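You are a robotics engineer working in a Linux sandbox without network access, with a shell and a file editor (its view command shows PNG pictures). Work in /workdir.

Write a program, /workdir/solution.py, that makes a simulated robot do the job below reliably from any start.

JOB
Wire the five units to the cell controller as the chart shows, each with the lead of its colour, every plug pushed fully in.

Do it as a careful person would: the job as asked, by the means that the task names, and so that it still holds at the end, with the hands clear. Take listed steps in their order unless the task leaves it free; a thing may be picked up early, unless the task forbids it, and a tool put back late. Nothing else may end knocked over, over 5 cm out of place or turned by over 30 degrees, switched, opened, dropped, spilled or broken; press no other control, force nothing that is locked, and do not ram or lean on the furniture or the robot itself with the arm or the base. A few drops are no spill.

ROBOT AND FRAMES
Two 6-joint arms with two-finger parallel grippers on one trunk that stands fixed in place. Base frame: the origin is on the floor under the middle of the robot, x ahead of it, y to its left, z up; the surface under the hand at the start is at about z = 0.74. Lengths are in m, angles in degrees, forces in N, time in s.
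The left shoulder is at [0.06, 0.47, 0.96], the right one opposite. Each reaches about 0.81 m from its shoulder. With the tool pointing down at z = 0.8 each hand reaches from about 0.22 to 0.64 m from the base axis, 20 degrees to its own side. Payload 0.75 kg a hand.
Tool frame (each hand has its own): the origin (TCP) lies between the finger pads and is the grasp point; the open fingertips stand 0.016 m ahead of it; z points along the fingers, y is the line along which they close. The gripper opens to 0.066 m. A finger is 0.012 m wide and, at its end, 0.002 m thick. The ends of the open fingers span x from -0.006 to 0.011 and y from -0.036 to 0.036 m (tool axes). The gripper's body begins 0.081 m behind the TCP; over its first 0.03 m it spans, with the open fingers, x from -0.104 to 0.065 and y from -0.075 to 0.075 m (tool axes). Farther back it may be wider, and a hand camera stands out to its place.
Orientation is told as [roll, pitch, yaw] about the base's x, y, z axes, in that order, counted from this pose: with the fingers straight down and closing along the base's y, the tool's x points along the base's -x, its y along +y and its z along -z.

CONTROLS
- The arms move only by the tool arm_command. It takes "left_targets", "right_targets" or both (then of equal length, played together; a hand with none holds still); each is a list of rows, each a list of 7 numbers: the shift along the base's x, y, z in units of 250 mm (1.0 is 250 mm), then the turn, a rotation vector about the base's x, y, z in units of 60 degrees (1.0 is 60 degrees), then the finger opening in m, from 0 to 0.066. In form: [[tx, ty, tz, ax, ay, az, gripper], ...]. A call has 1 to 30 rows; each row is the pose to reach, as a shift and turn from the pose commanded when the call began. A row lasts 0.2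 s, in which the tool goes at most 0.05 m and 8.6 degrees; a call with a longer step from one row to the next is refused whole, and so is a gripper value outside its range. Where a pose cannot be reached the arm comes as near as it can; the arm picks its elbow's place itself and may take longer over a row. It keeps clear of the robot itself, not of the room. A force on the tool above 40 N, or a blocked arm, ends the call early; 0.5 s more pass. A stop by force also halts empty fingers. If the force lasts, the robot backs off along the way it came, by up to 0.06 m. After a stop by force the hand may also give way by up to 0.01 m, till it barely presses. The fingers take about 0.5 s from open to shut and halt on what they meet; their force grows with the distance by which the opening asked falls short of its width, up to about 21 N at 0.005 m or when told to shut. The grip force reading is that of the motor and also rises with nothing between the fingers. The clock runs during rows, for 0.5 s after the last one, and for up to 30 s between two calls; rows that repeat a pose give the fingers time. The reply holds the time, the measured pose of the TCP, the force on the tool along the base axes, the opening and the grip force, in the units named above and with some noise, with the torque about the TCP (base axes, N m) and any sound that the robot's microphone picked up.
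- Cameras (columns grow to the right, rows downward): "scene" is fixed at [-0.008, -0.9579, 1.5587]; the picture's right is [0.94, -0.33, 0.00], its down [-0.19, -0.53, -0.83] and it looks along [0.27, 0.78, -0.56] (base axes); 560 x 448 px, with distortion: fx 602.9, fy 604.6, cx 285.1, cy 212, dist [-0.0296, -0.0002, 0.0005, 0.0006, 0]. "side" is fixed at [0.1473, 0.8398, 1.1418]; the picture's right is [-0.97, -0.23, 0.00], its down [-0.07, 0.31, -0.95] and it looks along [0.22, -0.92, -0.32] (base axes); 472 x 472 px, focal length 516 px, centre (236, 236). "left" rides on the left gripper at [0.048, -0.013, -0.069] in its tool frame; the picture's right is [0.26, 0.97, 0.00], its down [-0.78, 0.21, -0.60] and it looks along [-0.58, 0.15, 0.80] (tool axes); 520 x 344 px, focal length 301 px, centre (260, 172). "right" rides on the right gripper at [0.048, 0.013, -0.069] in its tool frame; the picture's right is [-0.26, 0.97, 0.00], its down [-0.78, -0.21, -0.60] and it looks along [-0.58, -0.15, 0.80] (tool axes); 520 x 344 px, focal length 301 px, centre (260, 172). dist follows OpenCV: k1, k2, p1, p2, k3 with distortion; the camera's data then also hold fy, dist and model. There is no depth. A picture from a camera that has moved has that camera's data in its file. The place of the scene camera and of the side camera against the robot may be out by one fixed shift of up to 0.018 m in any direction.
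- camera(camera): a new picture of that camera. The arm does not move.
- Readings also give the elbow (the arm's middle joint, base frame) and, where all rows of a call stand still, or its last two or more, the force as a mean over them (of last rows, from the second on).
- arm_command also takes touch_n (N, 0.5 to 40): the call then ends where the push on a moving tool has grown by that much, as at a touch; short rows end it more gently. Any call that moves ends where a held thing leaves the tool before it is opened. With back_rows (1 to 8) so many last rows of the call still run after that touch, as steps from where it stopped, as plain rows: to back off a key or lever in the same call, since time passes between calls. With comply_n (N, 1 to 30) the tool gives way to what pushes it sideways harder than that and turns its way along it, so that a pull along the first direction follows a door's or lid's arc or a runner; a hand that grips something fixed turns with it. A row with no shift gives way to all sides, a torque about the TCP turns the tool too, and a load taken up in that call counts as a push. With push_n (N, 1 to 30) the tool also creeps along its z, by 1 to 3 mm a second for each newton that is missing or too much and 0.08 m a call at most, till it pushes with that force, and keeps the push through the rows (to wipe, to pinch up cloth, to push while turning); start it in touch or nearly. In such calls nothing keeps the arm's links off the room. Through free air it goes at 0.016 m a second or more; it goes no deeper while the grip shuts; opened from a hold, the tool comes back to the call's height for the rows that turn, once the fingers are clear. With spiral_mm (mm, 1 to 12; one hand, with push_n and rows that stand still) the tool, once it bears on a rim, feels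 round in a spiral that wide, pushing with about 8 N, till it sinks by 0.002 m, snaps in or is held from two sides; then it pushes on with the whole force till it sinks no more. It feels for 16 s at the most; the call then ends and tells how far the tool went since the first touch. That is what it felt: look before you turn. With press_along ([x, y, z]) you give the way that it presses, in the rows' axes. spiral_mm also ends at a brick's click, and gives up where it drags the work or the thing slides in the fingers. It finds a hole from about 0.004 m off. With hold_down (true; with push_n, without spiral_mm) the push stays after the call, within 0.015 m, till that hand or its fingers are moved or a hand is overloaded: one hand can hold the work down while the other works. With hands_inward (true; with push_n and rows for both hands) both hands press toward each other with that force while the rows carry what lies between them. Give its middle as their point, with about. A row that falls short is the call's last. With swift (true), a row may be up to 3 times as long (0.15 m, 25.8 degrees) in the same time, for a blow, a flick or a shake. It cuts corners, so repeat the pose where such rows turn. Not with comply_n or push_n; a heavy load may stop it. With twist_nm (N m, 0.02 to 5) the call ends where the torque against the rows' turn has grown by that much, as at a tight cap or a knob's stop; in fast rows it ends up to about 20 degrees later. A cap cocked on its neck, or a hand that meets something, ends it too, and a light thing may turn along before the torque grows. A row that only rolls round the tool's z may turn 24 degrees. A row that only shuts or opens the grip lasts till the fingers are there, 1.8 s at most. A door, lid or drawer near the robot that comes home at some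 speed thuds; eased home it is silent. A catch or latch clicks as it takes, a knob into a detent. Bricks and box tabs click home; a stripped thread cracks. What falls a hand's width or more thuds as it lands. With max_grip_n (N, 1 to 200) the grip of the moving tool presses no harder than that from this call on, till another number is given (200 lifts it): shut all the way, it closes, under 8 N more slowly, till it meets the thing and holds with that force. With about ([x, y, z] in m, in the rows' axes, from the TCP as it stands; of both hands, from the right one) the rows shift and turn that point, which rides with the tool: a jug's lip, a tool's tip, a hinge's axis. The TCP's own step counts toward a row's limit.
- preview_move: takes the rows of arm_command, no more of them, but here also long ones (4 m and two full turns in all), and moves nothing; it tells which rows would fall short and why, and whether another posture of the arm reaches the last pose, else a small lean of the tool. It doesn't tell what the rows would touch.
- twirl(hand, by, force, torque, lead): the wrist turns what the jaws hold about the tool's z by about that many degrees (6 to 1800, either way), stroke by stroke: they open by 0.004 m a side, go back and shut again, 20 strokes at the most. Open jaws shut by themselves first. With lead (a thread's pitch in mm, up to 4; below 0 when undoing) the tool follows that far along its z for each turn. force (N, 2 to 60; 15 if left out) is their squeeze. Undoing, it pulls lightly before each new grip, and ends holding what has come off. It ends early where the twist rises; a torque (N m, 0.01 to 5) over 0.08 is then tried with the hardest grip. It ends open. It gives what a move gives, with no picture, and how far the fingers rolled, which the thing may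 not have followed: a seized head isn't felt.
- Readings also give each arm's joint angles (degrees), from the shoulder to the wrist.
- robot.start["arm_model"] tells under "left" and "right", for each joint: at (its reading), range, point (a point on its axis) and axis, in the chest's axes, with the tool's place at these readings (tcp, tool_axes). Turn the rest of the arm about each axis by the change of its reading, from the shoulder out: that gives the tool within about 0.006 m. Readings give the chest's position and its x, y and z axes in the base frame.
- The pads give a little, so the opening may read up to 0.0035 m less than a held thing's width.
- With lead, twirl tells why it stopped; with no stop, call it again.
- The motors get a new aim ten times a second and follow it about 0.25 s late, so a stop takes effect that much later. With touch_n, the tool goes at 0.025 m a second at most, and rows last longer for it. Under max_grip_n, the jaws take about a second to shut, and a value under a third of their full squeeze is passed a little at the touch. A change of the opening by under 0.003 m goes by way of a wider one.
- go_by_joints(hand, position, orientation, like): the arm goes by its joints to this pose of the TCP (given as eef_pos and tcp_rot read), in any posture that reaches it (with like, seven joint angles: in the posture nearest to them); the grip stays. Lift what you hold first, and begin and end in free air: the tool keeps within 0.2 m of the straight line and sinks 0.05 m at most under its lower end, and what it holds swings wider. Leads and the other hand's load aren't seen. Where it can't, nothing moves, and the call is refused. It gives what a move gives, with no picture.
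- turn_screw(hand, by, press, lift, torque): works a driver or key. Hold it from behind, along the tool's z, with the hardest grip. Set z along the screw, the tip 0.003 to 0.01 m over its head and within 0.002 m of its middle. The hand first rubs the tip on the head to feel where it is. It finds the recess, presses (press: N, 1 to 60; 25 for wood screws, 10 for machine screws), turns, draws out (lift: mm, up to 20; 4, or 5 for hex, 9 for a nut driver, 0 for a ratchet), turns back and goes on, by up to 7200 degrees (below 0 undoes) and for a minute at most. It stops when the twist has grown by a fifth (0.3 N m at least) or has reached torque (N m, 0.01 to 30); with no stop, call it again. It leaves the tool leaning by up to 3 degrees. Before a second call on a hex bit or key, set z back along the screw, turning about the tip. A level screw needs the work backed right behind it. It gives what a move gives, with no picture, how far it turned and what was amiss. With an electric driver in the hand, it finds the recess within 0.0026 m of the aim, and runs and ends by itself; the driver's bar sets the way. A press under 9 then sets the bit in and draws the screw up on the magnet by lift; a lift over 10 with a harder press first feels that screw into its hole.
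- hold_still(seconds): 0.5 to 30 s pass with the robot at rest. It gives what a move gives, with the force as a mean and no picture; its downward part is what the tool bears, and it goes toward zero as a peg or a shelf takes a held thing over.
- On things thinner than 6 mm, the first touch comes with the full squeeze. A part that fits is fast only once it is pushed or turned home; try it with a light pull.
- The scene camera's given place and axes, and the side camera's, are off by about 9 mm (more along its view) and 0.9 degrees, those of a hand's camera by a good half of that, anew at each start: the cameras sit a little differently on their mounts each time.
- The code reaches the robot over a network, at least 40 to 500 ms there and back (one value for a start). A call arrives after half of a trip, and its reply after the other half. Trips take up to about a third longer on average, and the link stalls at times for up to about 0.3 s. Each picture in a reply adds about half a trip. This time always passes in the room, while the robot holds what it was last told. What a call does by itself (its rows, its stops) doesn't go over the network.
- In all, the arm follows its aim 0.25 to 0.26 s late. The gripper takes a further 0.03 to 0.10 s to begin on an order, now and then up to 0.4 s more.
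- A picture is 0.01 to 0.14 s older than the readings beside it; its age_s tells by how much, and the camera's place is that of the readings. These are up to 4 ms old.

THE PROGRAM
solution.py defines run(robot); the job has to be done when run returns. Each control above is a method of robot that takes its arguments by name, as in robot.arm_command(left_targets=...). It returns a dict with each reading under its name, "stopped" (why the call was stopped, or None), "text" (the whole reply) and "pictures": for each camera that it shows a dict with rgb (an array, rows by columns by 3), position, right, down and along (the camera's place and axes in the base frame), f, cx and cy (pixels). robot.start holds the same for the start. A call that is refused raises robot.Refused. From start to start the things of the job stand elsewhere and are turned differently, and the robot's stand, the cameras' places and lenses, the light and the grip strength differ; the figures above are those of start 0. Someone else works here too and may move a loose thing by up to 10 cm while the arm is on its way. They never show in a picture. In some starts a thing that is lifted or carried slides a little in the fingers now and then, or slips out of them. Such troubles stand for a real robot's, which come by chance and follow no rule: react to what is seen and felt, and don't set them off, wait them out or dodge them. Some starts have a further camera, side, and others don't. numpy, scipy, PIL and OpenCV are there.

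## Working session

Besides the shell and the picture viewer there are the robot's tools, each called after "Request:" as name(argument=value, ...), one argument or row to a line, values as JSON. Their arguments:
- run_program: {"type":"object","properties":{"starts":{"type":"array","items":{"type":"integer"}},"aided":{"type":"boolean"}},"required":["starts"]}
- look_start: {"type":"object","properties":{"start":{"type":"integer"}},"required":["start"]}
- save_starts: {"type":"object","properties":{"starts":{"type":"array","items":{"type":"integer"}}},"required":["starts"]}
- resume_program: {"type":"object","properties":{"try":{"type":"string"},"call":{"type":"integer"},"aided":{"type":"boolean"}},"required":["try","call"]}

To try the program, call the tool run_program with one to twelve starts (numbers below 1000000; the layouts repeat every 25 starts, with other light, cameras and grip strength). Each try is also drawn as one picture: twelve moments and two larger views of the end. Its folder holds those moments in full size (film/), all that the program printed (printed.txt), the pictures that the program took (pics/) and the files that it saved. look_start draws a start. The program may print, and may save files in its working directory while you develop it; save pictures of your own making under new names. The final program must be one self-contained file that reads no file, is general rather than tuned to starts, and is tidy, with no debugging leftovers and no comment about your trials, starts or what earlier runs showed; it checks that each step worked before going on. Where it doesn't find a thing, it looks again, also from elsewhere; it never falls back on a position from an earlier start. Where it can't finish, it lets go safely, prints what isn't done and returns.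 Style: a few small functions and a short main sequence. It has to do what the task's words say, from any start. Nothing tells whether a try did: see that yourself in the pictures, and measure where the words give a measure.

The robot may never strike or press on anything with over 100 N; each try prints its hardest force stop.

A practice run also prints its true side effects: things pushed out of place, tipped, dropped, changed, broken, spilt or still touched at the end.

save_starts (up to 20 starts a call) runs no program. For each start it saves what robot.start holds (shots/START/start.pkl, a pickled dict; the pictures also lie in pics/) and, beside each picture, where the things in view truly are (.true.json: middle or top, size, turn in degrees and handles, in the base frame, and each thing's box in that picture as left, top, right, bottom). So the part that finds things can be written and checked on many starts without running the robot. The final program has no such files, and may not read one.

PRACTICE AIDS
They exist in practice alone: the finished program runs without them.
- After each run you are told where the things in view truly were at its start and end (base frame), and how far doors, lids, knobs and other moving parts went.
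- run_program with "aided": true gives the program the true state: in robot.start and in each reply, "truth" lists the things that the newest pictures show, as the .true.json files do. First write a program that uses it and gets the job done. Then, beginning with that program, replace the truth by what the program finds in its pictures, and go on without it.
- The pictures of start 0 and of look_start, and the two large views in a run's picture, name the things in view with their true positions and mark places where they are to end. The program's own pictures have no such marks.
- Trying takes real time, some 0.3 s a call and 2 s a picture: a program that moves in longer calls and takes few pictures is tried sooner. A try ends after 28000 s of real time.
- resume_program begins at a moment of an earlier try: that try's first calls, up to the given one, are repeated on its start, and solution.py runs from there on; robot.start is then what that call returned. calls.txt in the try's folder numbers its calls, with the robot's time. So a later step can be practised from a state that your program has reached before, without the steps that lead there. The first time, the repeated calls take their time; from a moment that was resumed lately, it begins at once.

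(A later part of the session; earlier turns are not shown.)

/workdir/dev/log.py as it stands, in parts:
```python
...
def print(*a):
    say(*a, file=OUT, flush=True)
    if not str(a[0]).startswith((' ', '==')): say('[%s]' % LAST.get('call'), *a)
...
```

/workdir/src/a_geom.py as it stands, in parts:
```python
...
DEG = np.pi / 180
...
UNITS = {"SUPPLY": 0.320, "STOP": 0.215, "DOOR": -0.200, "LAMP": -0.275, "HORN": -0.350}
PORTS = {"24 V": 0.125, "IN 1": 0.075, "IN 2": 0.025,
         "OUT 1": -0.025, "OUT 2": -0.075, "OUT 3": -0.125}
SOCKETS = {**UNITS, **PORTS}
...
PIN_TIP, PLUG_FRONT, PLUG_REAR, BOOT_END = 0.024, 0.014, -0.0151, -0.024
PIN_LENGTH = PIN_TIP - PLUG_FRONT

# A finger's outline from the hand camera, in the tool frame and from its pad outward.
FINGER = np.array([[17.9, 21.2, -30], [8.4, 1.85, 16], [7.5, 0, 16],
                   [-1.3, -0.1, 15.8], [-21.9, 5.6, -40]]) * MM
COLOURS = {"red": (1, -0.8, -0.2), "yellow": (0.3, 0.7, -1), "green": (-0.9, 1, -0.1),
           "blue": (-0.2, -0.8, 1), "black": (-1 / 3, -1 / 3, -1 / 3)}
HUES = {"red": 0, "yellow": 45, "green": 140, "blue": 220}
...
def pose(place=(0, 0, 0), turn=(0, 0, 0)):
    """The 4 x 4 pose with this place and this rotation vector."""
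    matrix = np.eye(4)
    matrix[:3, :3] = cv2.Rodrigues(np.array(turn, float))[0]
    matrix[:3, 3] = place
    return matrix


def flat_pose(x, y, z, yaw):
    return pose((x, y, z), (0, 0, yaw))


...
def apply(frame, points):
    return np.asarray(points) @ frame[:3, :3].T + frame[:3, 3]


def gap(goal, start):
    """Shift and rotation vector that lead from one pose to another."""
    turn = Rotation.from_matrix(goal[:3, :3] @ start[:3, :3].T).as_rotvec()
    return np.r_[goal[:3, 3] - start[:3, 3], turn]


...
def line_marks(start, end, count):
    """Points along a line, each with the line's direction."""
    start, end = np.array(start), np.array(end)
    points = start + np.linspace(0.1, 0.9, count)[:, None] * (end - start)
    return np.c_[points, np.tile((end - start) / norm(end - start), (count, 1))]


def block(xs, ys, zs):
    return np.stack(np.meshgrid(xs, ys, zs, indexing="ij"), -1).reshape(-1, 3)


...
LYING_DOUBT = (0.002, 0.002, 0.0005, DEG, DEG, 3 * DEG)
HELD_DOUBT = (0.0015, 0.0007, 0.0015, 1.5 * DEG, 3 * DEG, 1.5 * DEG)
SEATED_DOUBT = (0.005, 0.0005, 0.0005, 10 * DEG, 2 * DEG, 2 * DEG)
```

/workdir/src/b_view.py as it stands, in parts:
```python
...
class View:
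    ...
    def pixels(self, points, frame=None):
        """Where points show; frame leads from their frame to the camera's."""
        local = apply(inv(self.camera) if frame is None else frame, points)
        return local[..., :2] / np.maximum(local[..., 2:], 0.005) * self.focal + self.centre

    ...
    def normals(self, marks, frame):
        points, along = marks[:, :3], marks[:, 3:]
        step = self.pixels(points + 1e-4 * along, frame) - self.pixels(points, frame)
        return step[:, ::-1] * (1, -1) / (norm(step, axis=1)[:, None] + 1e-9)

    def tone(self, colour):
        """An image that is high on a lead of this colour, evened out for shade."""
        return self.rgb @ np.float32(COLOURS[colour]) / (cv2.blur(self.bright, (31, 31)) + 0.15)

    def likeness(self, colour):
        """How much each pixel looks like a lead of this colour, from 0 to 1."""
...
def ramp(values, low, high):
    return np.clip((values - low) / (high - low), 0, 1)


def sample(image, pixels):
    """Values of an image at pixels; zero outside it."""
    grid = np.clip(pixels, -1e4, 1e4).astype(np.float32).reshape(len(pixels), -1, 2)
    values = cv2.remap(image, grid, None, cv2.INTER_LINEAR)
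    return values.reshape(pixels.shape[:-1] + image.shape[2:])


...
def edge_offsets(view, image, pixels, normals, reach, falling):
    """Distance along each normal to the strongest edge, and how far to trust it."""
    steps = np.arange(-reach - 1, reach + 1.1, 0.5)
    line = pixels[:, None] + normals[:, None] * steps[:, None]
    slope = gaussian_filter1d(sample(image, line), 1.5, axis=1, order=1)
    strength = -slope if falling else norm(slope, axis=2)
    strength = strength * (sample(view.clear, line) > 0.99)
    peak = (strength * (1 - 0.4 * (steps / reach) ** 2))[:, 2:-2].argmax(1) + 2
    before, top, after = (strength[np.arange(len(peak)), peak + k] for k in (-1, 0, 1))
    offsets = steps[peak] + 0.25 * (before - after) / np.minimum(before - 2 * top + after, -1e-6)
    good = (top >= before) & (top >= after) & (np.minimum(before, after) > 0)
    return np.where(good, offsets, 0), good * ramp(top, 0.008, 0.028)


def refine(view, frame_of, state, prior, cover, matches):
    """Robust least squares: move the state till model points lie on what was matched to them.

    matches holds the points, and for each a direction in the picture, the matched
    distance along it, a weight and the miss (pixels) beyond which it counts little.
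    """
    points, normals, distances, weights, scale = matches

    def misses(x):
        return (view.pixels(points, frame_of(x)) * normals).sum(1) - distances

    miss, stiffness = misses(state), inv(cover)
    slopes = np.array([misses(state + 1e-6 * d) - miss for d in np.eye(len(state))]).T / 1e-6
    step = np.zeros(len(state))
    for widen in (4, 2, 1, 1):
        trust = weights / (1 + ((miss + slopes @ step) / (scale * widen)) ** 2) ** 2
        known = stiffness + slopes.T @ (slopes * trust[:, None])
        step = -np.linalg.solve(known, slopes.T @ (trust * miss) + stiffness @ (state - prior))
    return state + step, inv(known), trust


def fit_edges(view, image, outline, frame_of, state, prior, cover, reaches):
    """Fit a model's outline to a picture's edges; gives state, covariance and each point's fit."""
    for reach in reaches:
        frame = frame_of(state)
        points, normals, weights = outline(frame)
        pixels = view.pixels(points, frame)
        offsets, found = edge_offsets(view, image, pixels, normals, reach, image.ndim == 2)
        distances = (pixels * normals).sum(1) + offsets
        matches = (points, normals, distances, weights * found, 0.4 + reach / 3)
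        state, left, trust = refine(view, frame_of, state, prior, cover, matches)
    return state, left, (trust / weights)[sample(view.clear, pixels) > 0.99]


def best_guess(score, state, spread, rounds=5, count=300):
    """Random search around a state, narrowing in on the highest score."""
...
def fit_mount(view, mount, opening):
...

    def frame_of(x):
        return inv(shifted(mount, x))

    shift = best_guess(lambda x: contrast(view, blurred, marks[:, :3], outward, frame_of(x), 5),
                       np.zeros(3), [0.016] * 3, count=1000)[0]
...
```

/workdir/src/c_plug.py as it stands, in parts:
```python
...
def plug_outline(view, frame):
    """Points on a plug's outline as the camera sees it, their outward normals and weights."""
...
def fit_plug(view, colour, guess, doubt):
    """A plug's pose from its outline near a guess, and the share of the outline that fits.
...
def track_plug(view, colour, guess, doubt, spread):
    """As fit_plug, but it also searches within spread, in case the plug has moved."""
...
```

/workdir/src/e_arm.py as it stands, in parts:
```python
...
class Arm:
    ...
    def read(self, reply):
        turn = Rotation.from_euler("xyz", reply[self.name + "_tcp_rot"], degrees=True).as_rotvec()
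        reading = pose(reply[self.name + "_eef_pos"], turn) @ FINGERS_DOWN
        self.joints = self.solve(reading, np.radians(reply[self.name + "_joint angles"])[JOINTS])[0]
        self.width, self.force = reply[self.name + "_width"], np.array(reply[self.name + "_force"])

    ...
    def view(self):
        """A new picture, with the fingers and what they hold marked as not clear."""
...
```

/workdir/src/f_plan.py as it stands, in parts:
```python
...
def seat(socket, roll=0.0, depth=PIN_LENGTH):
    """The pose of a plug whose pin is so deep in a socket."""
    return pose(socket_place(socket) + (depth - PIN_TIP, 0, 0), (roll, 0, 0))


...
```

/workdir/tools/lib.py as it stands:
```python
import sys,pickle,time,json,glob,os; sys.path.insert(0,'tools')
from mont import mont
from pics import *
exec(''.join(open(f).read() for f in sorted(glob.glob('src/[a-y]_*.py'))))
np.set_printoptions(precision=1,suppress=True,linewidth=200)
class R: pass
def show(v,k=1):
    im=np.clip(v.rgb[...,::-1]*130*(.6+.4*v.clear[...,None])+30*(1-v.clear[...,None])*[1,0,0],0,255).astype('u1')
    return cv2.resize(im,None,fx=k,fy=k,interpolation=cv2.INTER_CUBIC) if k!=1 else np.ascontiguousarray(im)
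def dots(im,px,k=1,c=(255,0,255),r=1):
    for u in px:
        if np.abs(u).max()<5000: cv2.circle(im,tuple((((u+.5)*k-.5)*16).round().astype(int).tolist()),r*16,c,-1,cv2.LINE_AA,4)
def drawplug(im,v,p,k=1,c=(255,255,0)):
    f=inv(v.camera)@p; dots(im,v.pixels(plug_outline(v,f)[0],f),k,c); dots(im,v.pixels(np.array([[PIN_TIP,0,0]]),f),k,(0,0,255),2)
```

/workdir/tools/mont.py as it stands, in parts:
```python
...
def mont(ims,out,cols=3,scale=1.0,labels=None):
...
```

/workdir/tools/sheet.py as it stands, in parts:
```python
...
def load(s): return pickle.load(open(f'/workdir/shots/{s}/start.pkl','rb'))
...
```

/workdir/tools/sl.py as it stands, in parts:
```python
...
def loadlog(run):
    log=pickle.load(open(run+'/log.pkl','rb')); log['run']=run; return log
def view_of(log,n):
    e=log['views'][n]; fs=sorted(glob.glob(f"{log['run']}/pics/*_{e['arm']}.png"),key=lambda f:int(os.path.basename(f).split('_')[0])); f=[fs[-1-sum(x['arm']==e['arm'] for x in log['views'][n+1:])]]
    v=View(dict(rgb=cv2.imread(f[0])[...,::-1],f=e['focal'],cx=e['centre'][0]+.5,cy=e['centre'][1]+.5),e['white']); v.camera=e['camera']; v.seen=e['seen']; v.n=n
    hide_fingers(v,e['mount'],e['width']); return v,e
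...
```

View /workdir/view/a.png

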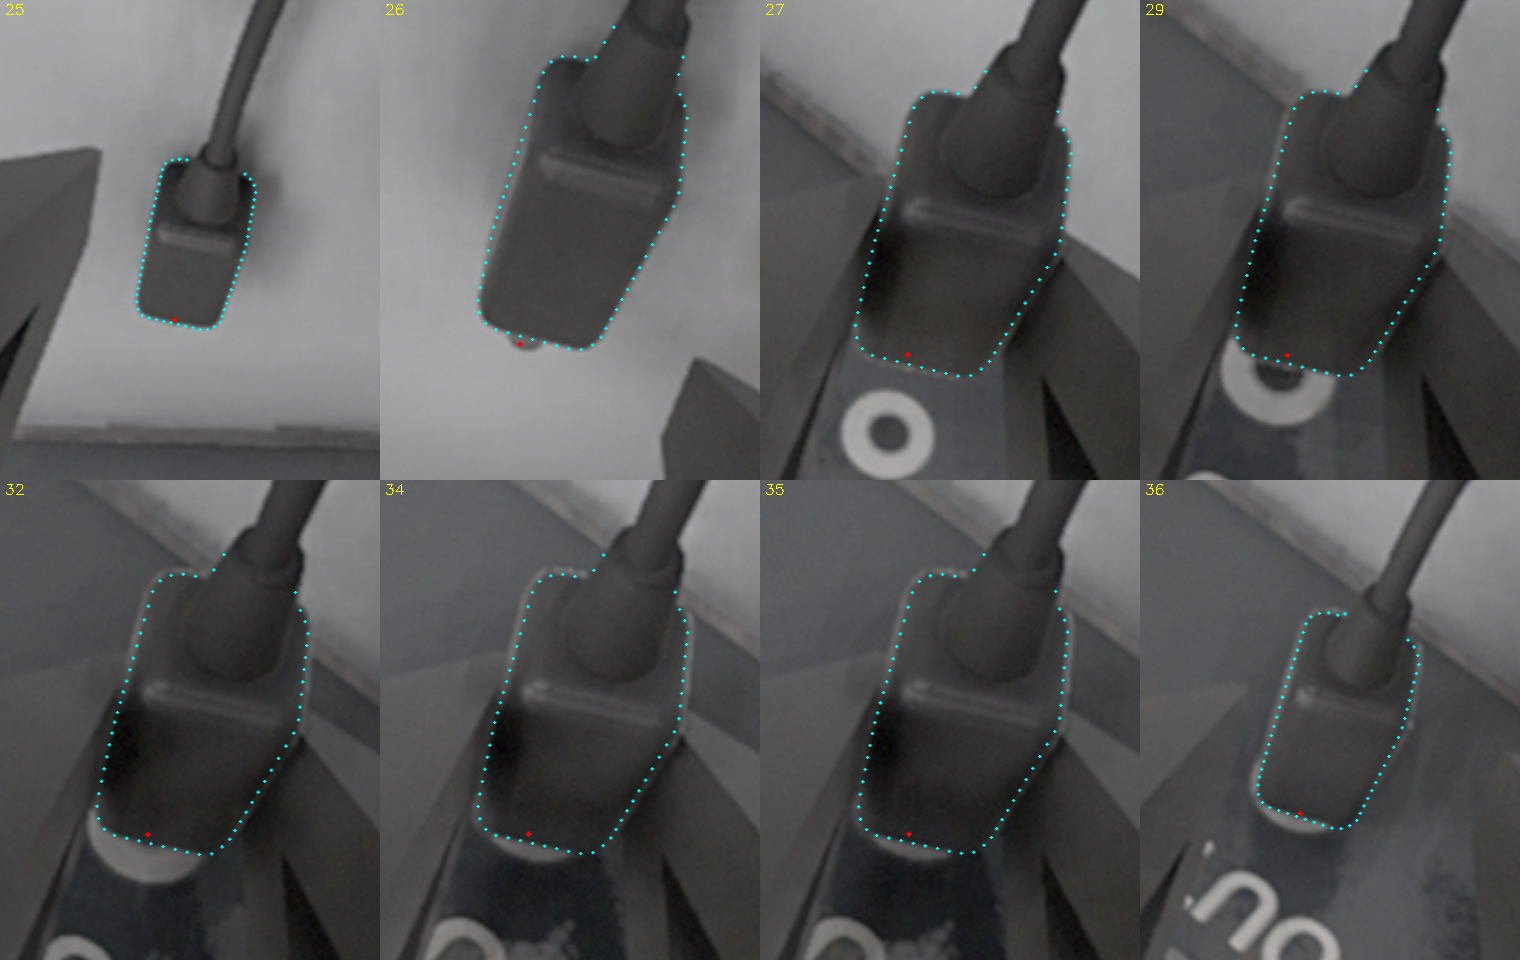

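```bash
cd /workdir && cat > tools/sw.py <<'E'
__name__='m'
exec(open('tools/sl.py').read())
def bench_of(log):
    e=log['views'][-1]; x=min((.495,.545),key=lambda x:abs(x-e['state'][0])); y=e['state'][1]; ys=[]
    for e in log['views']:
        for t in e['truth']:
            if t['name'].endswith('plug') and abs(t['centre'][0]-x+.014)<.0015 and t['centre'][2]>.775:
                s=min(SOCKETS.values(),key=lambda s:abs(t['centre'][1]-y-s)); ys.append(t['centre'][1]-s)
    return np.array([x,np.median(ys),.74])
def truth_of(e,c,p,b):
    t=sorted((t for t in e['truth'] if t['name']==c+' plug'),key=lambda t:norm(t['centre']-b-p[:3,3]))
    return (np.array(t[0]['centre'])-b,t[0]) if t else (None,None)
if sys.argv[0].endswith('sw.py'):
  res={}
  for run in sorted(glob.glob('runs/'+sys.argv[1]+'*')):
    log=loadlog(run); b=bench_of(log)
    for e in log['views']:
        for c,p,f,kind,g in e['plugs']:
            if kind=='survey': continue
            t,_=truth_of(e,c,p,b)
            if t is None: continue
            ray=p[:3,3]-e['camera'][:3,3]; d=(p[:3,3]-t)*1000
            res.setdefault((kind,c),[]).append(np.r_[d,d@ray/norm(ray),norm(ray)*1000,f*100])
  for k in sorted(res): print(k,len(res[k]),np.mean(res[k],0),np.std(res[k],0))
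E
python tools/sw.py 013; python - <<'E'
import pickle
s=pickle.load(open('/workdir/shots/0/start.pkl','rb')); print(list(s))
E
```

```text
('held', 'black') 28 [ 2.5 -0.2 -1.1  2.7 91.8 59.4] [1.  0.4 0.7 1.2 2.  7.6]
('held', 'green') 13 [ 1.  -0.1 -0.1  0.8 91.3 57.4] [0.4 0.3 0.3 0.4 0.9 6.7]
('held', 'red') 30 [ 1.  -0.1  0.   0.8 92.5 68.2] [0.7 0.4 0.4 0.7 9.1 8.5]
('lying', 'black') 6 [  0.9  -0.3   0.    0.8 124.9  68.5] [ 0.7  0.4  0.2  0.5 20.3  8.6]
('lying', 'green') 7 [  0.7  -0.2   0.1   0.4 129.6  51.8] [ 0.3  0.2  0.2  0.3 21.7  7.9]
('lying', 'red') 10 [  0.9  -0.2   0.5   0.4 127.2  65.8] [ 0.8  0.4  0.1  0.6 22.3  7.3]
('seated', 'black') 3 [  1.9  -0.2  -0.9   2.1 123.1  67.4] [0.5 0.4 0.3 0.5 2.8 7.8]
('seated', 'green') 2 [  0.9   0.2   0.4   0.4 125.2  66.1] [0.2 0.  0.  0.2 0.1 0.8]
('seated', 'red') 5 [  0.6   0.   -0.1   0.6 125.3  76.9] [0.3 0.2 0.4 0.4 8.  6.4]
['stopped', 'text', 't', 'left_eef_pos', 'left_tcp_rot', 'left_force', 'left_ft_torque', 'left_width', 'left_finger_force', 'left_joint angles', 'left_elbow', 'right_eef_pos', 'right_tcp_rot', 'right_force', 'right_ft_torque', 'right_width', 'right_finger_force', 'right_joint angles', 'right_elbow', 'chest position', 'chest axes', 'pictures', 'arm_model']
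```

```bash
cd /workdir && python - <<'E'
s=open('src/c_plug.py').read()
s=s.replace('''    def frame_of(x):
        return inv(view.camera) @ guess @ pose(x[:3], x[3:])

    state, _, fit = fit_edges(''','''    size = BLACK_SIZE if colour == "black" else np.eye(4)

    def frame_of(x):
        return inv(view.camera) @ guess @ pose(x[:3], x[3:]) @ size

    state, _, fit = fit_edges(''')
open('src/c_plug.py','w').write(s)
s=open('src/a_geom.py').read()
s=s.replace('''PIN_LENGTH = PIN_TIP - PLUG_FRONT
''','''PIN_LENGTH = PIN_TIP - PLUG_FRONT
# The sheen on its rim makes a black plug look this much smaller.
BLACK_SIZE = np.diag([0.985, 0.97, 0.97, 1])
''')
open('src/a_geom.py','w').write(s)
s=open('src/b_view.py').read()
s=s.replace("return state, left, (trust / weights)[sample(view.clear, pixels) > 0.99]","return state, left, np.sqrt(trust / weights)[sample(view.clear, pixels) > 0.99]")
open('src/b_view.py','w').write(s)
E
cat > tools/sw2.py <<'E'
exec(open('tools/sw.py').read())
res={}; rng=np.random.default_rng(0)
for run in sorted(glob.glob('runs/'+sys.argv[1]+'*')):
    log=loadlog(run); b=bench_of(log); held=None
    for e in log['views']:
        for c,p,f,kind,g in e['plugs']:
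            if kind=='survey': continue
            t,_=truth_of(e,c,p,b)
            if t is None: continue
            v,_=view_of(log,e['n'])
            if kind=='held': v.clear[:]=1
            D=dict(held=HELD_DOUBT,lying=LYING_DOUBT,seated=SEATED_DOUBT)[kind]
            q=g
            for _ in range(3 if kind=='held' else 1): q,f=fit_plug(v,c,q,D)
            ff=0
            if kind=='lying': ff=track_plug(v,c,g@pose((rng.choice([-.045,0,.03]),rng.choice([-.03,.03]),0)),D,(.012,.012,0,0,0,.24))[1]
            if kind=='lying': ff=max(ff,track_plug(v,c,g@pose((-.045,0,0)),D,(.012,.012,0,0,0,.24))[1])
            if kind=='seated':
                s=min(SOCKETS,key=lambda s:abs(abs(SOCKETS[s]-g[1,3])-.05)); ff=max(track_plug(v,cc,seat(s),D,(.008,0,0,30*DEG,0,0))[1] for cc in COLOURS)
            ray=q[:3,3]-e['camera'][:3,3]; d=(q[:3,3]-t)*1000
            res.setdefault((kind,c),[]).append(np.r_[d,d@ray/norm(ray),f*100,ff*100])
for k in sorted(res): print(k,len(res[k]),np.mean(res[k],0),np.std(res[k],0),np.min(res[k],0)[-2].round(),np.max(res[k],0)[-1].round())
E
python tools/sw2.py 013
```

```text
('held', 'black') 28 [ 0.8 -0.   0.1  0.6 68.1  0. ] [1.1 0.4 0.9 1.4 7.6 0. ] 53.0 0.0
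('held', 'green') 13 [ 0.7 -0.   0.1  0.5 61.4  0. ] [0.4 0.3 0.3 0.4 5.7 0. ] 49.0 0.0
('held', 'red') 30 [ 0.8 -0.1  0.1  0.6 71.   0. ] [0.8 0.4 0.4 0.8 8.  0. ] 52.0 0.0
('lying', 'black') 6 [ 0.3 -0.3  0.4  0.1 68.9 24.5] [0.6 0.3 0.4 0.5 6.6 6.1] 60.0 31.0
('lying', 'green') 7 [ 0.7 -0.2  0.2  0.4 54.7 20.1] [ 0.3  0.2  0.3  0.3 10.8  6.9] 35.0 32.0
('lying', 'red') 10 [ 0.9 -0.2  0.5  0.4 68.  17.1] [0.7 0.4 0.1 0.5 8.  7.3] 55.0 29.0
('seated', 'black') 3 [ 1.3 -0.2 -0.6  1.3 80.   6. ] [0.4 0.5 0.3 0.4 5.1 4.3] 74.0 10.0
('seated', 'green') 2 [ 0.9  0.2  0.4  0.4 68.2 10.2] [0.2 0.  0.  0.2 1.1 0.2] 67.0 10.0
('seated', 'red') 5 [ 0.6  0.  -0.1  0.6 79.3 21.9] [ 0.3  0.2  0.4  0.4  6.3 25.7] 73.0 73.0
```

```bash
cd /workdir && cat > tools/d1.py <<'E'
exec(open('tools/sw.py').read())
log=loadlog('runs/013_start16'); v,e=view_of(log,14); c,p=e['plugs'][-1][:2]
fr=inv(v.camera)@p; pts,nrm,w=plug_outline(v,fr); px=v.pixels(pts,fr); im=v.tone(c)
off,found=edge_offsets(v,im,px,nrm,2,True); print(off); print(found)
steps=np.arange(-6,6.1,1.0)
np.set_printoptions(precision=2)
for k in range(0,len(px),8): print(sample(im,(px[k]+nrm[k]*steps[:,None])[None])[0])
E
python tools/d1.py
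```

```text
[-0.6 -0.2  0.  -0.2 -0.  -0.   0.   0.2  0.  -0.1 -0.  -0.2  0.  -0.2 -0.1 -0.2 -0.1 -0.1  0.1  0.1  0.2  0.   0.   0.5  0.6  0.  -0.6 -0.7 -0.5 -0.4 -0.5  0.   0.   0.   0.   0.   0.   0.   0.
  0.   0.   0.   0.   0.   0.   0.   0.   0.   0.   0.   0.   0.   0.   0.  -0.5 -0.2 -0.2 -0.2  0.   0.   0. ]
[1. 1. 0. 1. 1. 1. 1. 1. 0. 1. 1. 1. 0. 1. 1. 1. 1. 1. 1. 1. 1. 0. 0. 1. 1. 0. 1. 1. 1. 1. 1. 0. 0. 0. 0. 0. 0. 0. 0. 0. 0. 0. 0. 0. 0. 0. 0. 0. 0. 0. 0. 0. 0. 0. 1. 1. 1. 1. 0. 0. 0.]
[0.44 0.44 0.43 0.4  0.34 0.25 0.15 0.06 0.02 0.01 0.01 0.01 0.01]
[0.48 0.47 0.46 0.46 0.44 0.39 0.27 0.14 0.05 0.02 0.01 0.01 0.01]
[0.49 0.49 0.49 0.48 0.45 0.37 0.24 0.11 0.04 0.01 0.02 0.02 0.02]
[0.46 0.46 0.47 0.51 0.52 0.49 0.37 0.21 0.09 0.03 0.02 0.02 0.02]
[0.49 0.46 0.41 0.34 0.22 0.11 0.04 0.03 0.03 0.02 0.02 0.01 0.02]
[0.54 0.5  0.42 0.32 0.23 0.15 0.09 0.03 0.02 0.02 0.01 0.   0.  ]
[ 0.47  0.44  0.37  0.28  0.2   0.12  0.07  0.03  0.01  0.01 -0.    0.    0.01]
[0.63 0.62 0.61 0.59 0.54 0.44 0.27 0.13 0.04 0.02 0.01 0.02 0.02]
```

```bash
cd /workdir && python - <<'E'
s=open('src/b_view.py').read()
a=s.index("    peak = (strength * (1 - 0.4"); b=s.index("def refine(")
s=s[:a]+'''    before, top, after = strength[:, :-2], strength[:, 1:-1], strength[:, 2:]
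    peaks = top * (top >= before) * (top >= after) * (np.minimum(before, after) > 0)
    best = (peaks * (1 - 0.4 * (steps[1:-1] / (reach + 0.5)) ** 2)).argmax(1)
    before, top, after = (values[np.arange(len(best)), best] for values in (before, peaks, after))
    offsets = steps[best + 1] + 0.25 * (before - after) / np.minimum(before - 2 * top + after, -1e-6)
    return np.where(top > 0, offsets, 0), ramp(top, 0.008, 0.028)


'''+s[b:]
s=s.replace("steps = np.arange(-reach - 1, reach + 1.1, 0.5)","steps = np.arange(-reach - 1.5, reach + 1.6, 0.5)")
open('src/b_view.py','w').write(s)
E
python tools/sw2.py 013
```

```text
('held', 'black') 28 [ 0.7  0.   0.1  0.5 76.2  0. ] [1.  0.4 0.8 1.3 7.  0. ] 60.0 0.0
('held', 'green') 13 [ 0.8 -0.1  0.1  0.6 84.8  0. ] [0.5 0.3 0.3 0.4 5.3 0. ] 71.0 0.0
('held', 'red') 30 [ 0.9 -0.1  0.1  0.7 86.   0. ] [0.8 0.3 0.4 0.8 6.2 0. ] 74.0 0.0
('lying', 'black') 6 [ 0.1 -0.3  0.6 -0.1 81.3 33.1] [0.5 0.3 0.3 0.3 7.9 3.8] 73.0 38.0
('lying', 'green') 7 [ 1.4 -0.5 -0.2  1.2 80.4 29.6] [0.3 0.3 0.2 0.3 9.3 6.5] 68.0 40.0
('lying', 'red') 10 [ 1.2 -0.2  0.3  0.8 89.7 28. ] [0.5 0.5 0.2 0.4 2.7 4.6] 84.0 35.0
('seated', 'black') 3 [ 1.3 -0.2 -0.6  1.3 88.2 16. ] [0.4 0.5 0.3 0.4 1.9 5.5] 86.0 23.0
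('seated', 'green') 2 [ 1.   0.   0.3  0.6 88.6 18.9] [0.2 0.1 0.  0.2 7.  2.2] 82.0 21.0
('seated', 'red') 5 [ 0.6  0.  -0.1  0.5 95.4 32.1] [ 0.4  0.2  0.4  0.4  1.2 31.7] 93.0 95.0
```

```bash
cd /workdir && cat > src/d_chart.py <<'E'


# ---------------------------------------------------------------- chart

# The sheet leans back; on it, y runs to the left of its middle and z up from its lower edge.
CHART_LEAN = 26 * DEG
BAND_HALF, BAND_FOOT, BAND_TOP = 0.193, 0.188, 0.258
UNIT_COLUMNS = dict(zip(UNITS, np.linspace(0.158, -0.158, len(UNITS))))
PORT_COLUMNS = dict(zip(PORTS, np.linspace(0.157, -0.157, len(PORTS))))
LINE_HEIGHTS = (0.119, 0.128, 0.178, 0.185)


def find_chart(view):
    """The sheet's pose by its dark band and its yellow field, and the share of the band's outline that fits."""
    def sheet_at(x):
        return flat_pose(x[0], x[1], 0, x[2]) @ pose(turn=(0, CHART_LEAN, 0))

    dark, yellow = ramp(view.bright, 0.75, 0.5) * ramp(view.tint, 0.3, 0.2), view.likeness("yellow")
    maps = np.dstack([dark, yellow, 1 - np.maximum(dark, yellow)]) - 0.5
    maps = cv2.GaussianBlur(maps * view.clear[..., None], (0, 0), 2)
    points = block([0], np.linspace(-0.203, 0.203, 30), [0.065, 0.09, 0.108, 0.135, 0.178, 0.195, 0.21, 0.25, 0.265])
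    band = (abs(points[:, 1]) < BAND_HALF) & (points[:, 2] > BAND_FOOT) & (points[:, 2] < BAND_TOP)
    field = (abs(points[:, 1] - UNIT_COLUMNS["STOP"]) < 0.035) & (points[:, 2] < 0.115)
    wanted = np.c_[band, 3 * field, ~band & ~field]
    guess = sheet_at(best_guess(lambda x: (sample(maps, view.pixels(apply(sheet_at(x), points))) * wanted).sum(),
                                (0.125, 0, 0), (0.09, 0.28, 16 * DEG), count=2000)[0])
    corners = block([0], [BAND_HALF, -BAND_HALF], [BAND_FOOT, BAND_TOP])[[0, 1, 3, 2, 0]]
    marks = np.vstack([line_marks(*corners[k:k + 2], count) for k, count in enumerate((12, 24, 12, 24))])
    state, _, fit = fit_edges(
        view, -view.bright, lambda frame: (marks[:, :3], view.normals(marks, frame), 1.0),
        lambda x: inv(view.camera) @ guess @ pose(x[:3], x[3:]), np.zeros(6), np.zeros(6),
        np.diag([0.01, 0.01, 0.006, DEG, DEG, 4 * DEG]) ** 2, (6, 4, 2, 2))
    return guess @ pose(state[:3], state[3:]), fit.sum() / len(marks)


def drawn_line(view, sheet, unit, port):
    """How plainly the chart joins a unit to a port, and the colour along that way against the paper's."""
    heights = np.linspace(LINE_HEIGHTS[0], LINE_HEIGHTS[-1], 40)
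    ys = np.interp(heights, LINE_HEIGHTS, np.repeat([UNIT_COLUMNS[unit], PORT_COLUMNS[port]], 2))
    pixels = view.pixels(apply(sheet, np.c_[0 * ys, ys, heights]))
    paper = sample(view.rgb, view.pixels(apply(sheet, block([0], np.linspace(-0.18, 0.18, 20), heights[::4]))))
    ink = sample(view.rgb, pixels) / np.percentile(paper, 70, axis=0)
    return np.percentile((1 - ink.min(1)) * sample(view.clear, pixels), 20), np.median(ink, 0)


def colour_name(ink):
    hue, saturation, _ = cv2.cvtColor(np.float32([[ink]]), cv2.COLOR_RGB2HSV)[0, 0]
    return "black" if saturation < 0.22 else min(HUES, key=lambda name: abs((hue - HUES[name] + 180) % 360 - 180))


def chart_wiring(view, sheet):
    """The colour of the lead for each socket that the chart uses; None unless all lines are plain."""
    wiring = {}
    for unit in UNITS:
        lines = {port: drawn_line(view, sheet, unit, port) for port in PORTS}
        port, second = sorted(lines, key=lambda name: -lines[name][0])[:2]
        if lines[port][0] < 0.15 + max(lines[second][0], 0.1):
            return None
        wiring[unit] = wiring[port] = colour_name(lines[port][1])
    return wiring if sorted(wiring.values()) == sorted(2 * list(COLOURS)) else None
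E
cat > tools/c2.py <<'E'
__name__='m'
exec(open('tools/sl.py').read())
ims=[]
for run in sorted(glob.glob('runs/'+sys.argv[1]+'*')):
  log=loadlog(run)
  for n in map(int,sys.argv[2:]):
    v,e=view_of(log,n); t=time.time(); S,fit=find_chart(v); w=chart_wiring(v,S)
    print(run,n,gap(S,np.eye(4))*np.r_[[1000]*3,[1/DEG]*3],'%.2f'%fit,'%.1fs'%(time.time()-t),w and list(w.values())[::2])
    o=[]
    for u in UNITS:
        L=sorted(((*drawn_line(v,S,u,p),p) for p in PORTS),key=lambda l:-l[0]); h=cv2.cvtColor(np.float32([[L[0][1]]]),cv2.COLOR_RGB2HSV)[0,0]
        o.append('%s %.2f/%.2f h%d s%.2f'%(L[0][2],L[0][0],L[1][0],h[0],h[1]))
    print('    ',' | '.join(o))
    P=block([0],np.arange(.25,-.25,-.001),np.arange(.30,.04,-.001))
    px=v.pixels(apply(S,P)).reshape(500,-1,2).transpose(1,0,2)
    im=np.clip(sample(v.rgb*(.5+.5*v.clear[...,None]),np.ascontiguousarray(px))[...,::-1]*130,0,255).astype('u1')
    for u,p in zip(UNITS,['24 V','IN 2','IN 1','OUT 3','OUT 1']):
        hs=np.linspace(LINE_HEIGHTS[0],LINE_HEIGHTS[-1],20); ys=np.interp(hs,LINE_HEIGHTS,np.repeat([UNIT_COLUMNS[u],PORT_COLUMNS[p]],2))
        for y,h in zip(ys,hs): im[int(round((.3-h)*1000)),int(round((.25-y)*1000))]=255
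    ims.append(im)
mont(ims,'view/a.png',3,1)
E
python tools/c2.py 012 1 3
```

```text
runs/012_start16 1 [141.4 110.1  -0.1   0.7  25.6  -9.3] 0.78 2.7s ['red', 'yellow', 'blue', 'green', 'black']
     24 V 0.76/0.02 h2 s0.69 | IN 2 0.37/0.02 h46 s0.40 | IN 1 0.57/0.01 h224 s0.67 | OUT 3 0.54/0.01 h136 s0.52 | OUT 1 0.78/0.01 h41 s0.06
runs/012_start16 3 [130.1  97.5   2.7   1.   25.4  -6.4] 0.68 2.6s None
     IN 2 0.07/0.06 h30 s0.04 | IN 2 0.32/0.07 h46 s0.37 | IN 1 0.24/0.06 h225 s0.33 | OUT 3 0.66/0.01 h139 s0.47 | OUT 1 0.51/0.00 h155 s0.01
runs/012_start17 1 [106.8 -83.5   8.1   1.3  24.9  -7.2] 0.73 2.8s None
     24 V 0.72/0.03 h2 s0.62 | IN 2 0.39/0.03 h43 s0.48 | IN 1 0.54/0.02 h227 s0.51 | OUT 3 0.16/0.01 h139 s0.20 | OUT 1 0.21/0.01 h41 s0.03
runs/012_start17 3 [103.4 -79.    5.7   2.   25.4 -10.9] 0.88 3.1s ['red', 'yellow', 'blue', 'green', 'black']
     24 V 0.77/0.07 h3 s0.70 | IN 2 0.58/0.07 h46 s0.63 | IN 1 0.71/0.04 h223 s0.69 | OUT 3 0.71/0.01 h140 s0.61 | OUT 1 0.74/0.00 h26 s0.05
runs/012_start20 1 [112.1 -71.7   2.3   1.4  25.6  -7.6] 0.66 2.6s None
     24 V 0.66/0.09 h3 s0.59 | IN 2 0.35/0.08 h42 s0.49 | IN 1 0.69/0.06 h226 s0.59 | OUT 3 0.01/-0.01 h148 s0.05 | OUT 1 0.14/0.01 h99 s0.02
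runs/012_start20 3 [119.6 -74.5   2.5   1.2  25.5  -9.6] 0.86 2.7s ['red', 'yellow', 'blue', 'green', 'black']
     24 V 0.61/0.02 h2 s0.53 | IN 2 0.25/0.03 h42 s0.29 | IN 1 0.32/0.02 h226 s0.52 | OUT 3 0.42/0.00 h138 s0.43 | OUT 1 0.53/0.00 h208 s0.01
runs/012_start5 1 [ 76.2 -12.   -0.4   0.9  25.7   3.1] 0.80 3.1s ['red', 'yellow', 'blue', 'green', 'black']
     24 V 0.78/0.06 h1 s0.73 | IN 2 0.54/0.06 h44 s0.57 | IN 1 0.80/0.06 h223 s0.74 | OUT 3 0.79/0.03 h141 s0.65 | OUT 1 0.81/0.02 h242 s0.06
runs/012_start5 3 [86.5 -9.3  5.3  0.3 25.3 -3.9] 0.70 2.8s None
     24 V 0.74/0.04 h2 s0.68 | IN 2 0.11/0.04 h43 s0.15 | IN 1 0.07/0.02 h223 s0.72 | OUT 3 0.28/0.00 h143 s0.63 | OUT 1 0.78/0.01 h315 s0.03
```

View /workdir/view/a.png

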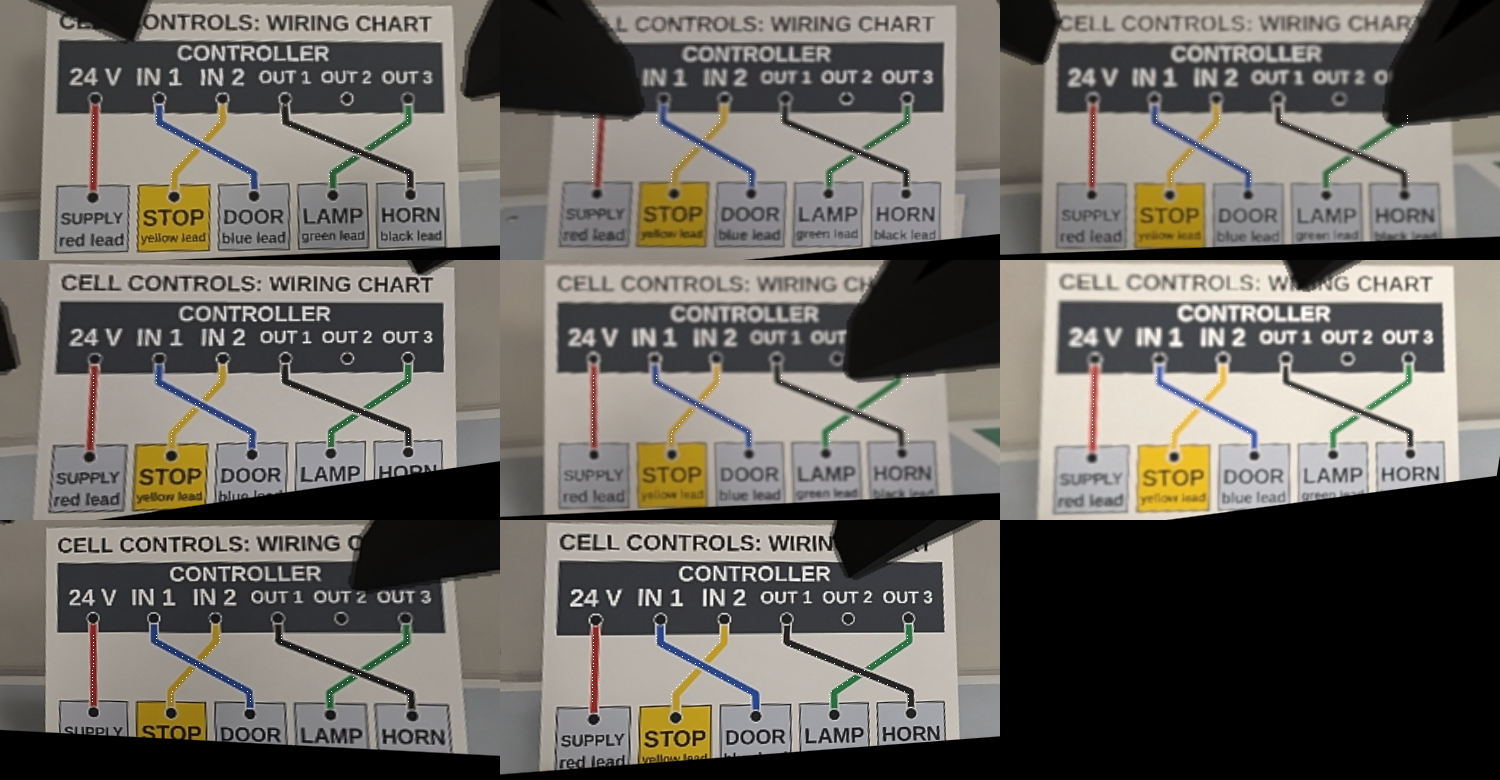

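```bash
cd /workdir && python - <<'E'
s=open('src/d_chart.py').read()
a=s.index("    pixels = view.pixels(apply(sheet, np.c_[0"); b=s.index("def colour_name")
s=s[:a]+'''    around = block([0], *[np.linspace(-0.003, 0.003, 3)] * 2)
    pixels = view.pixels(apply(sheet, np.c_[0 * ys, ys, heights][:, None] + around))
    paper = sample(view.rgb, view.pixels(apply(sheet, block([0], np.linspace(-0.18, 0.18, 20), heights[::4]))))
    ink = sample(view.rgb, pixels) / np.percentile(paper, 70, axis=0)
    strength = (1 - ink.min(2)) * (sample(view.clear, pixels) > 0.99)
    return np.percentile(strength.max(1), 15), np.median(ink[np.arange(len(ink)), strength.argmax(1)], 0)


'''+s[b:]
s=s.replace("np.diag([0.01, 0.01, 0.006, DEG, DEG, 4 * DEG])","np.diag([0.01, 0.01, 0.006, 2 * DEG, 2 * DEG, 4 * DEG])").replace("LINE_HEIGHTS = (0.119, 0.128, 0.178, 0.185)","LINE_HEIGHTS = (0.121, 0.128, 0.178, 0.182)")
open('src/d_chart.py','w').write(s)
E
python tools/c2.py 012 1 3
```

```text
runs/012_start16 1 [143.5 110.4  -1.    0.7  24.9  -9.7] 0.78 2.1s ['red', 'yellow', 'blue', 'green', 'black']
     24 V 0.78/0.02 h3 s0.71 | IN 2 0.72/0.02 h46 s0.72 | IN 1 0.76/0.01 h224 s0.69 | OUT 3 0.75/0.02 h138 s0.58 | OUT 1 0.82/0.02 h40 s0.08
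runs/012_start16 3 [133.5  97.1   1.1   1.   24.4  -6.2] 0.68 1.7s None
     24 V 0.19/0.09 h2 s0.25 | IN 2 0.63/0.09 h45 s0.60 | IN 1 0.73/0.08 h224 s0.65 | OUT 3 0.72/0.02 h139 s0.53 | OUT 1 0.80/0.02 h326 s0.01
runs/012_start17 1 [112.9 -84.2   5.3   1.1  23.2  -7.3] 0.74 2.5s None
     24 V 0.71/0.04 h3 s0.61 | IN 2 0.61/0.04 h45 s0.62 | IN 1 0.68/0.04 h226 s0.59 | OUT 3 0.19/0.02 h135 s0.45 | OUT 1 0.74/0.02 h34 s0.10
runs/012_start17 3 [106.5 -79.6   4.2   1.9  24.5 -10.9] 0.88 2.0s ['red', 'yellow', 'blue', 'green', 'black']
     24 V 0.79/0.07 h3 s0.71 | IN 2 0.74/0.07 h47 s0.75 | IN 1 0.78/0.06 h224 s0.71 | OUT 3 0.77/0.01 h140 s0.62 | OUT 1 0.83/0.01 h32 s0.05
runs/012_start20 1 [114.5 -72.2   1.1   1.3  24.9  -7.4] 0.66 2.7s ['red', 'yellow', 'blue', 'green', 'black']
     24 V 0.70/0.11 h2 s0.60 | IN 2 0.63/0.10 h45 s0.63 | IN 1 0.70/0.08 h226 s0.59 | OUT 3 0.56/-0.00 h138 s0.48 | OUT 1 0.71/0.03 h58 s0.03
runs/012_start20 3 [121.6 -74.7   1.5   1.2  24.9  -9.7] 0.86 2.7s ['red', 'yellow', 'blue', 'green', 'black']
     24 V 0.65/0.03 h2 s0.56 | IN 2 0.60/0.03 h45 s0.62 | IN 1 0.71/0.03 h225 s0.61 | OUT 3 0.74/0.00 h140 s0.56 | OUT 1 0.77/0.01 h147 s0.02
runs/012_start5 1 [ 77.9 -11.9  -1.2   0.9  25.2   3.1] 0.80 2.4s ['red', 'yellow', 'blue', 'green', 'black']
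     24 V 0.78/0.07 h1 s0.74 | IN 2 0.81/0.07 h47 s0.79 | IN 1 0.81/0.07 h223 s0.74 | OUT 3 0.79/0.04 h142 s0.64 | OUT 1 0.86/0.04 h259 s0.07
runs/012_start5 3 [89.5 -9.   3.9  0.3 24.4 -4.2] 0.70 2.6s ['red', 'yellow', 'blue', 'green', 'black']
     24 V 0.80/0.04 h1 s0.72 | IN 2 0.73/0.05 h47 s0.78 | IN 1 0.79/0.04 h223 s0.72 | OUT 3 0.78/0.01 h141 s0.62 | OUT 1 0.84/0.01 h332 s0.05
```

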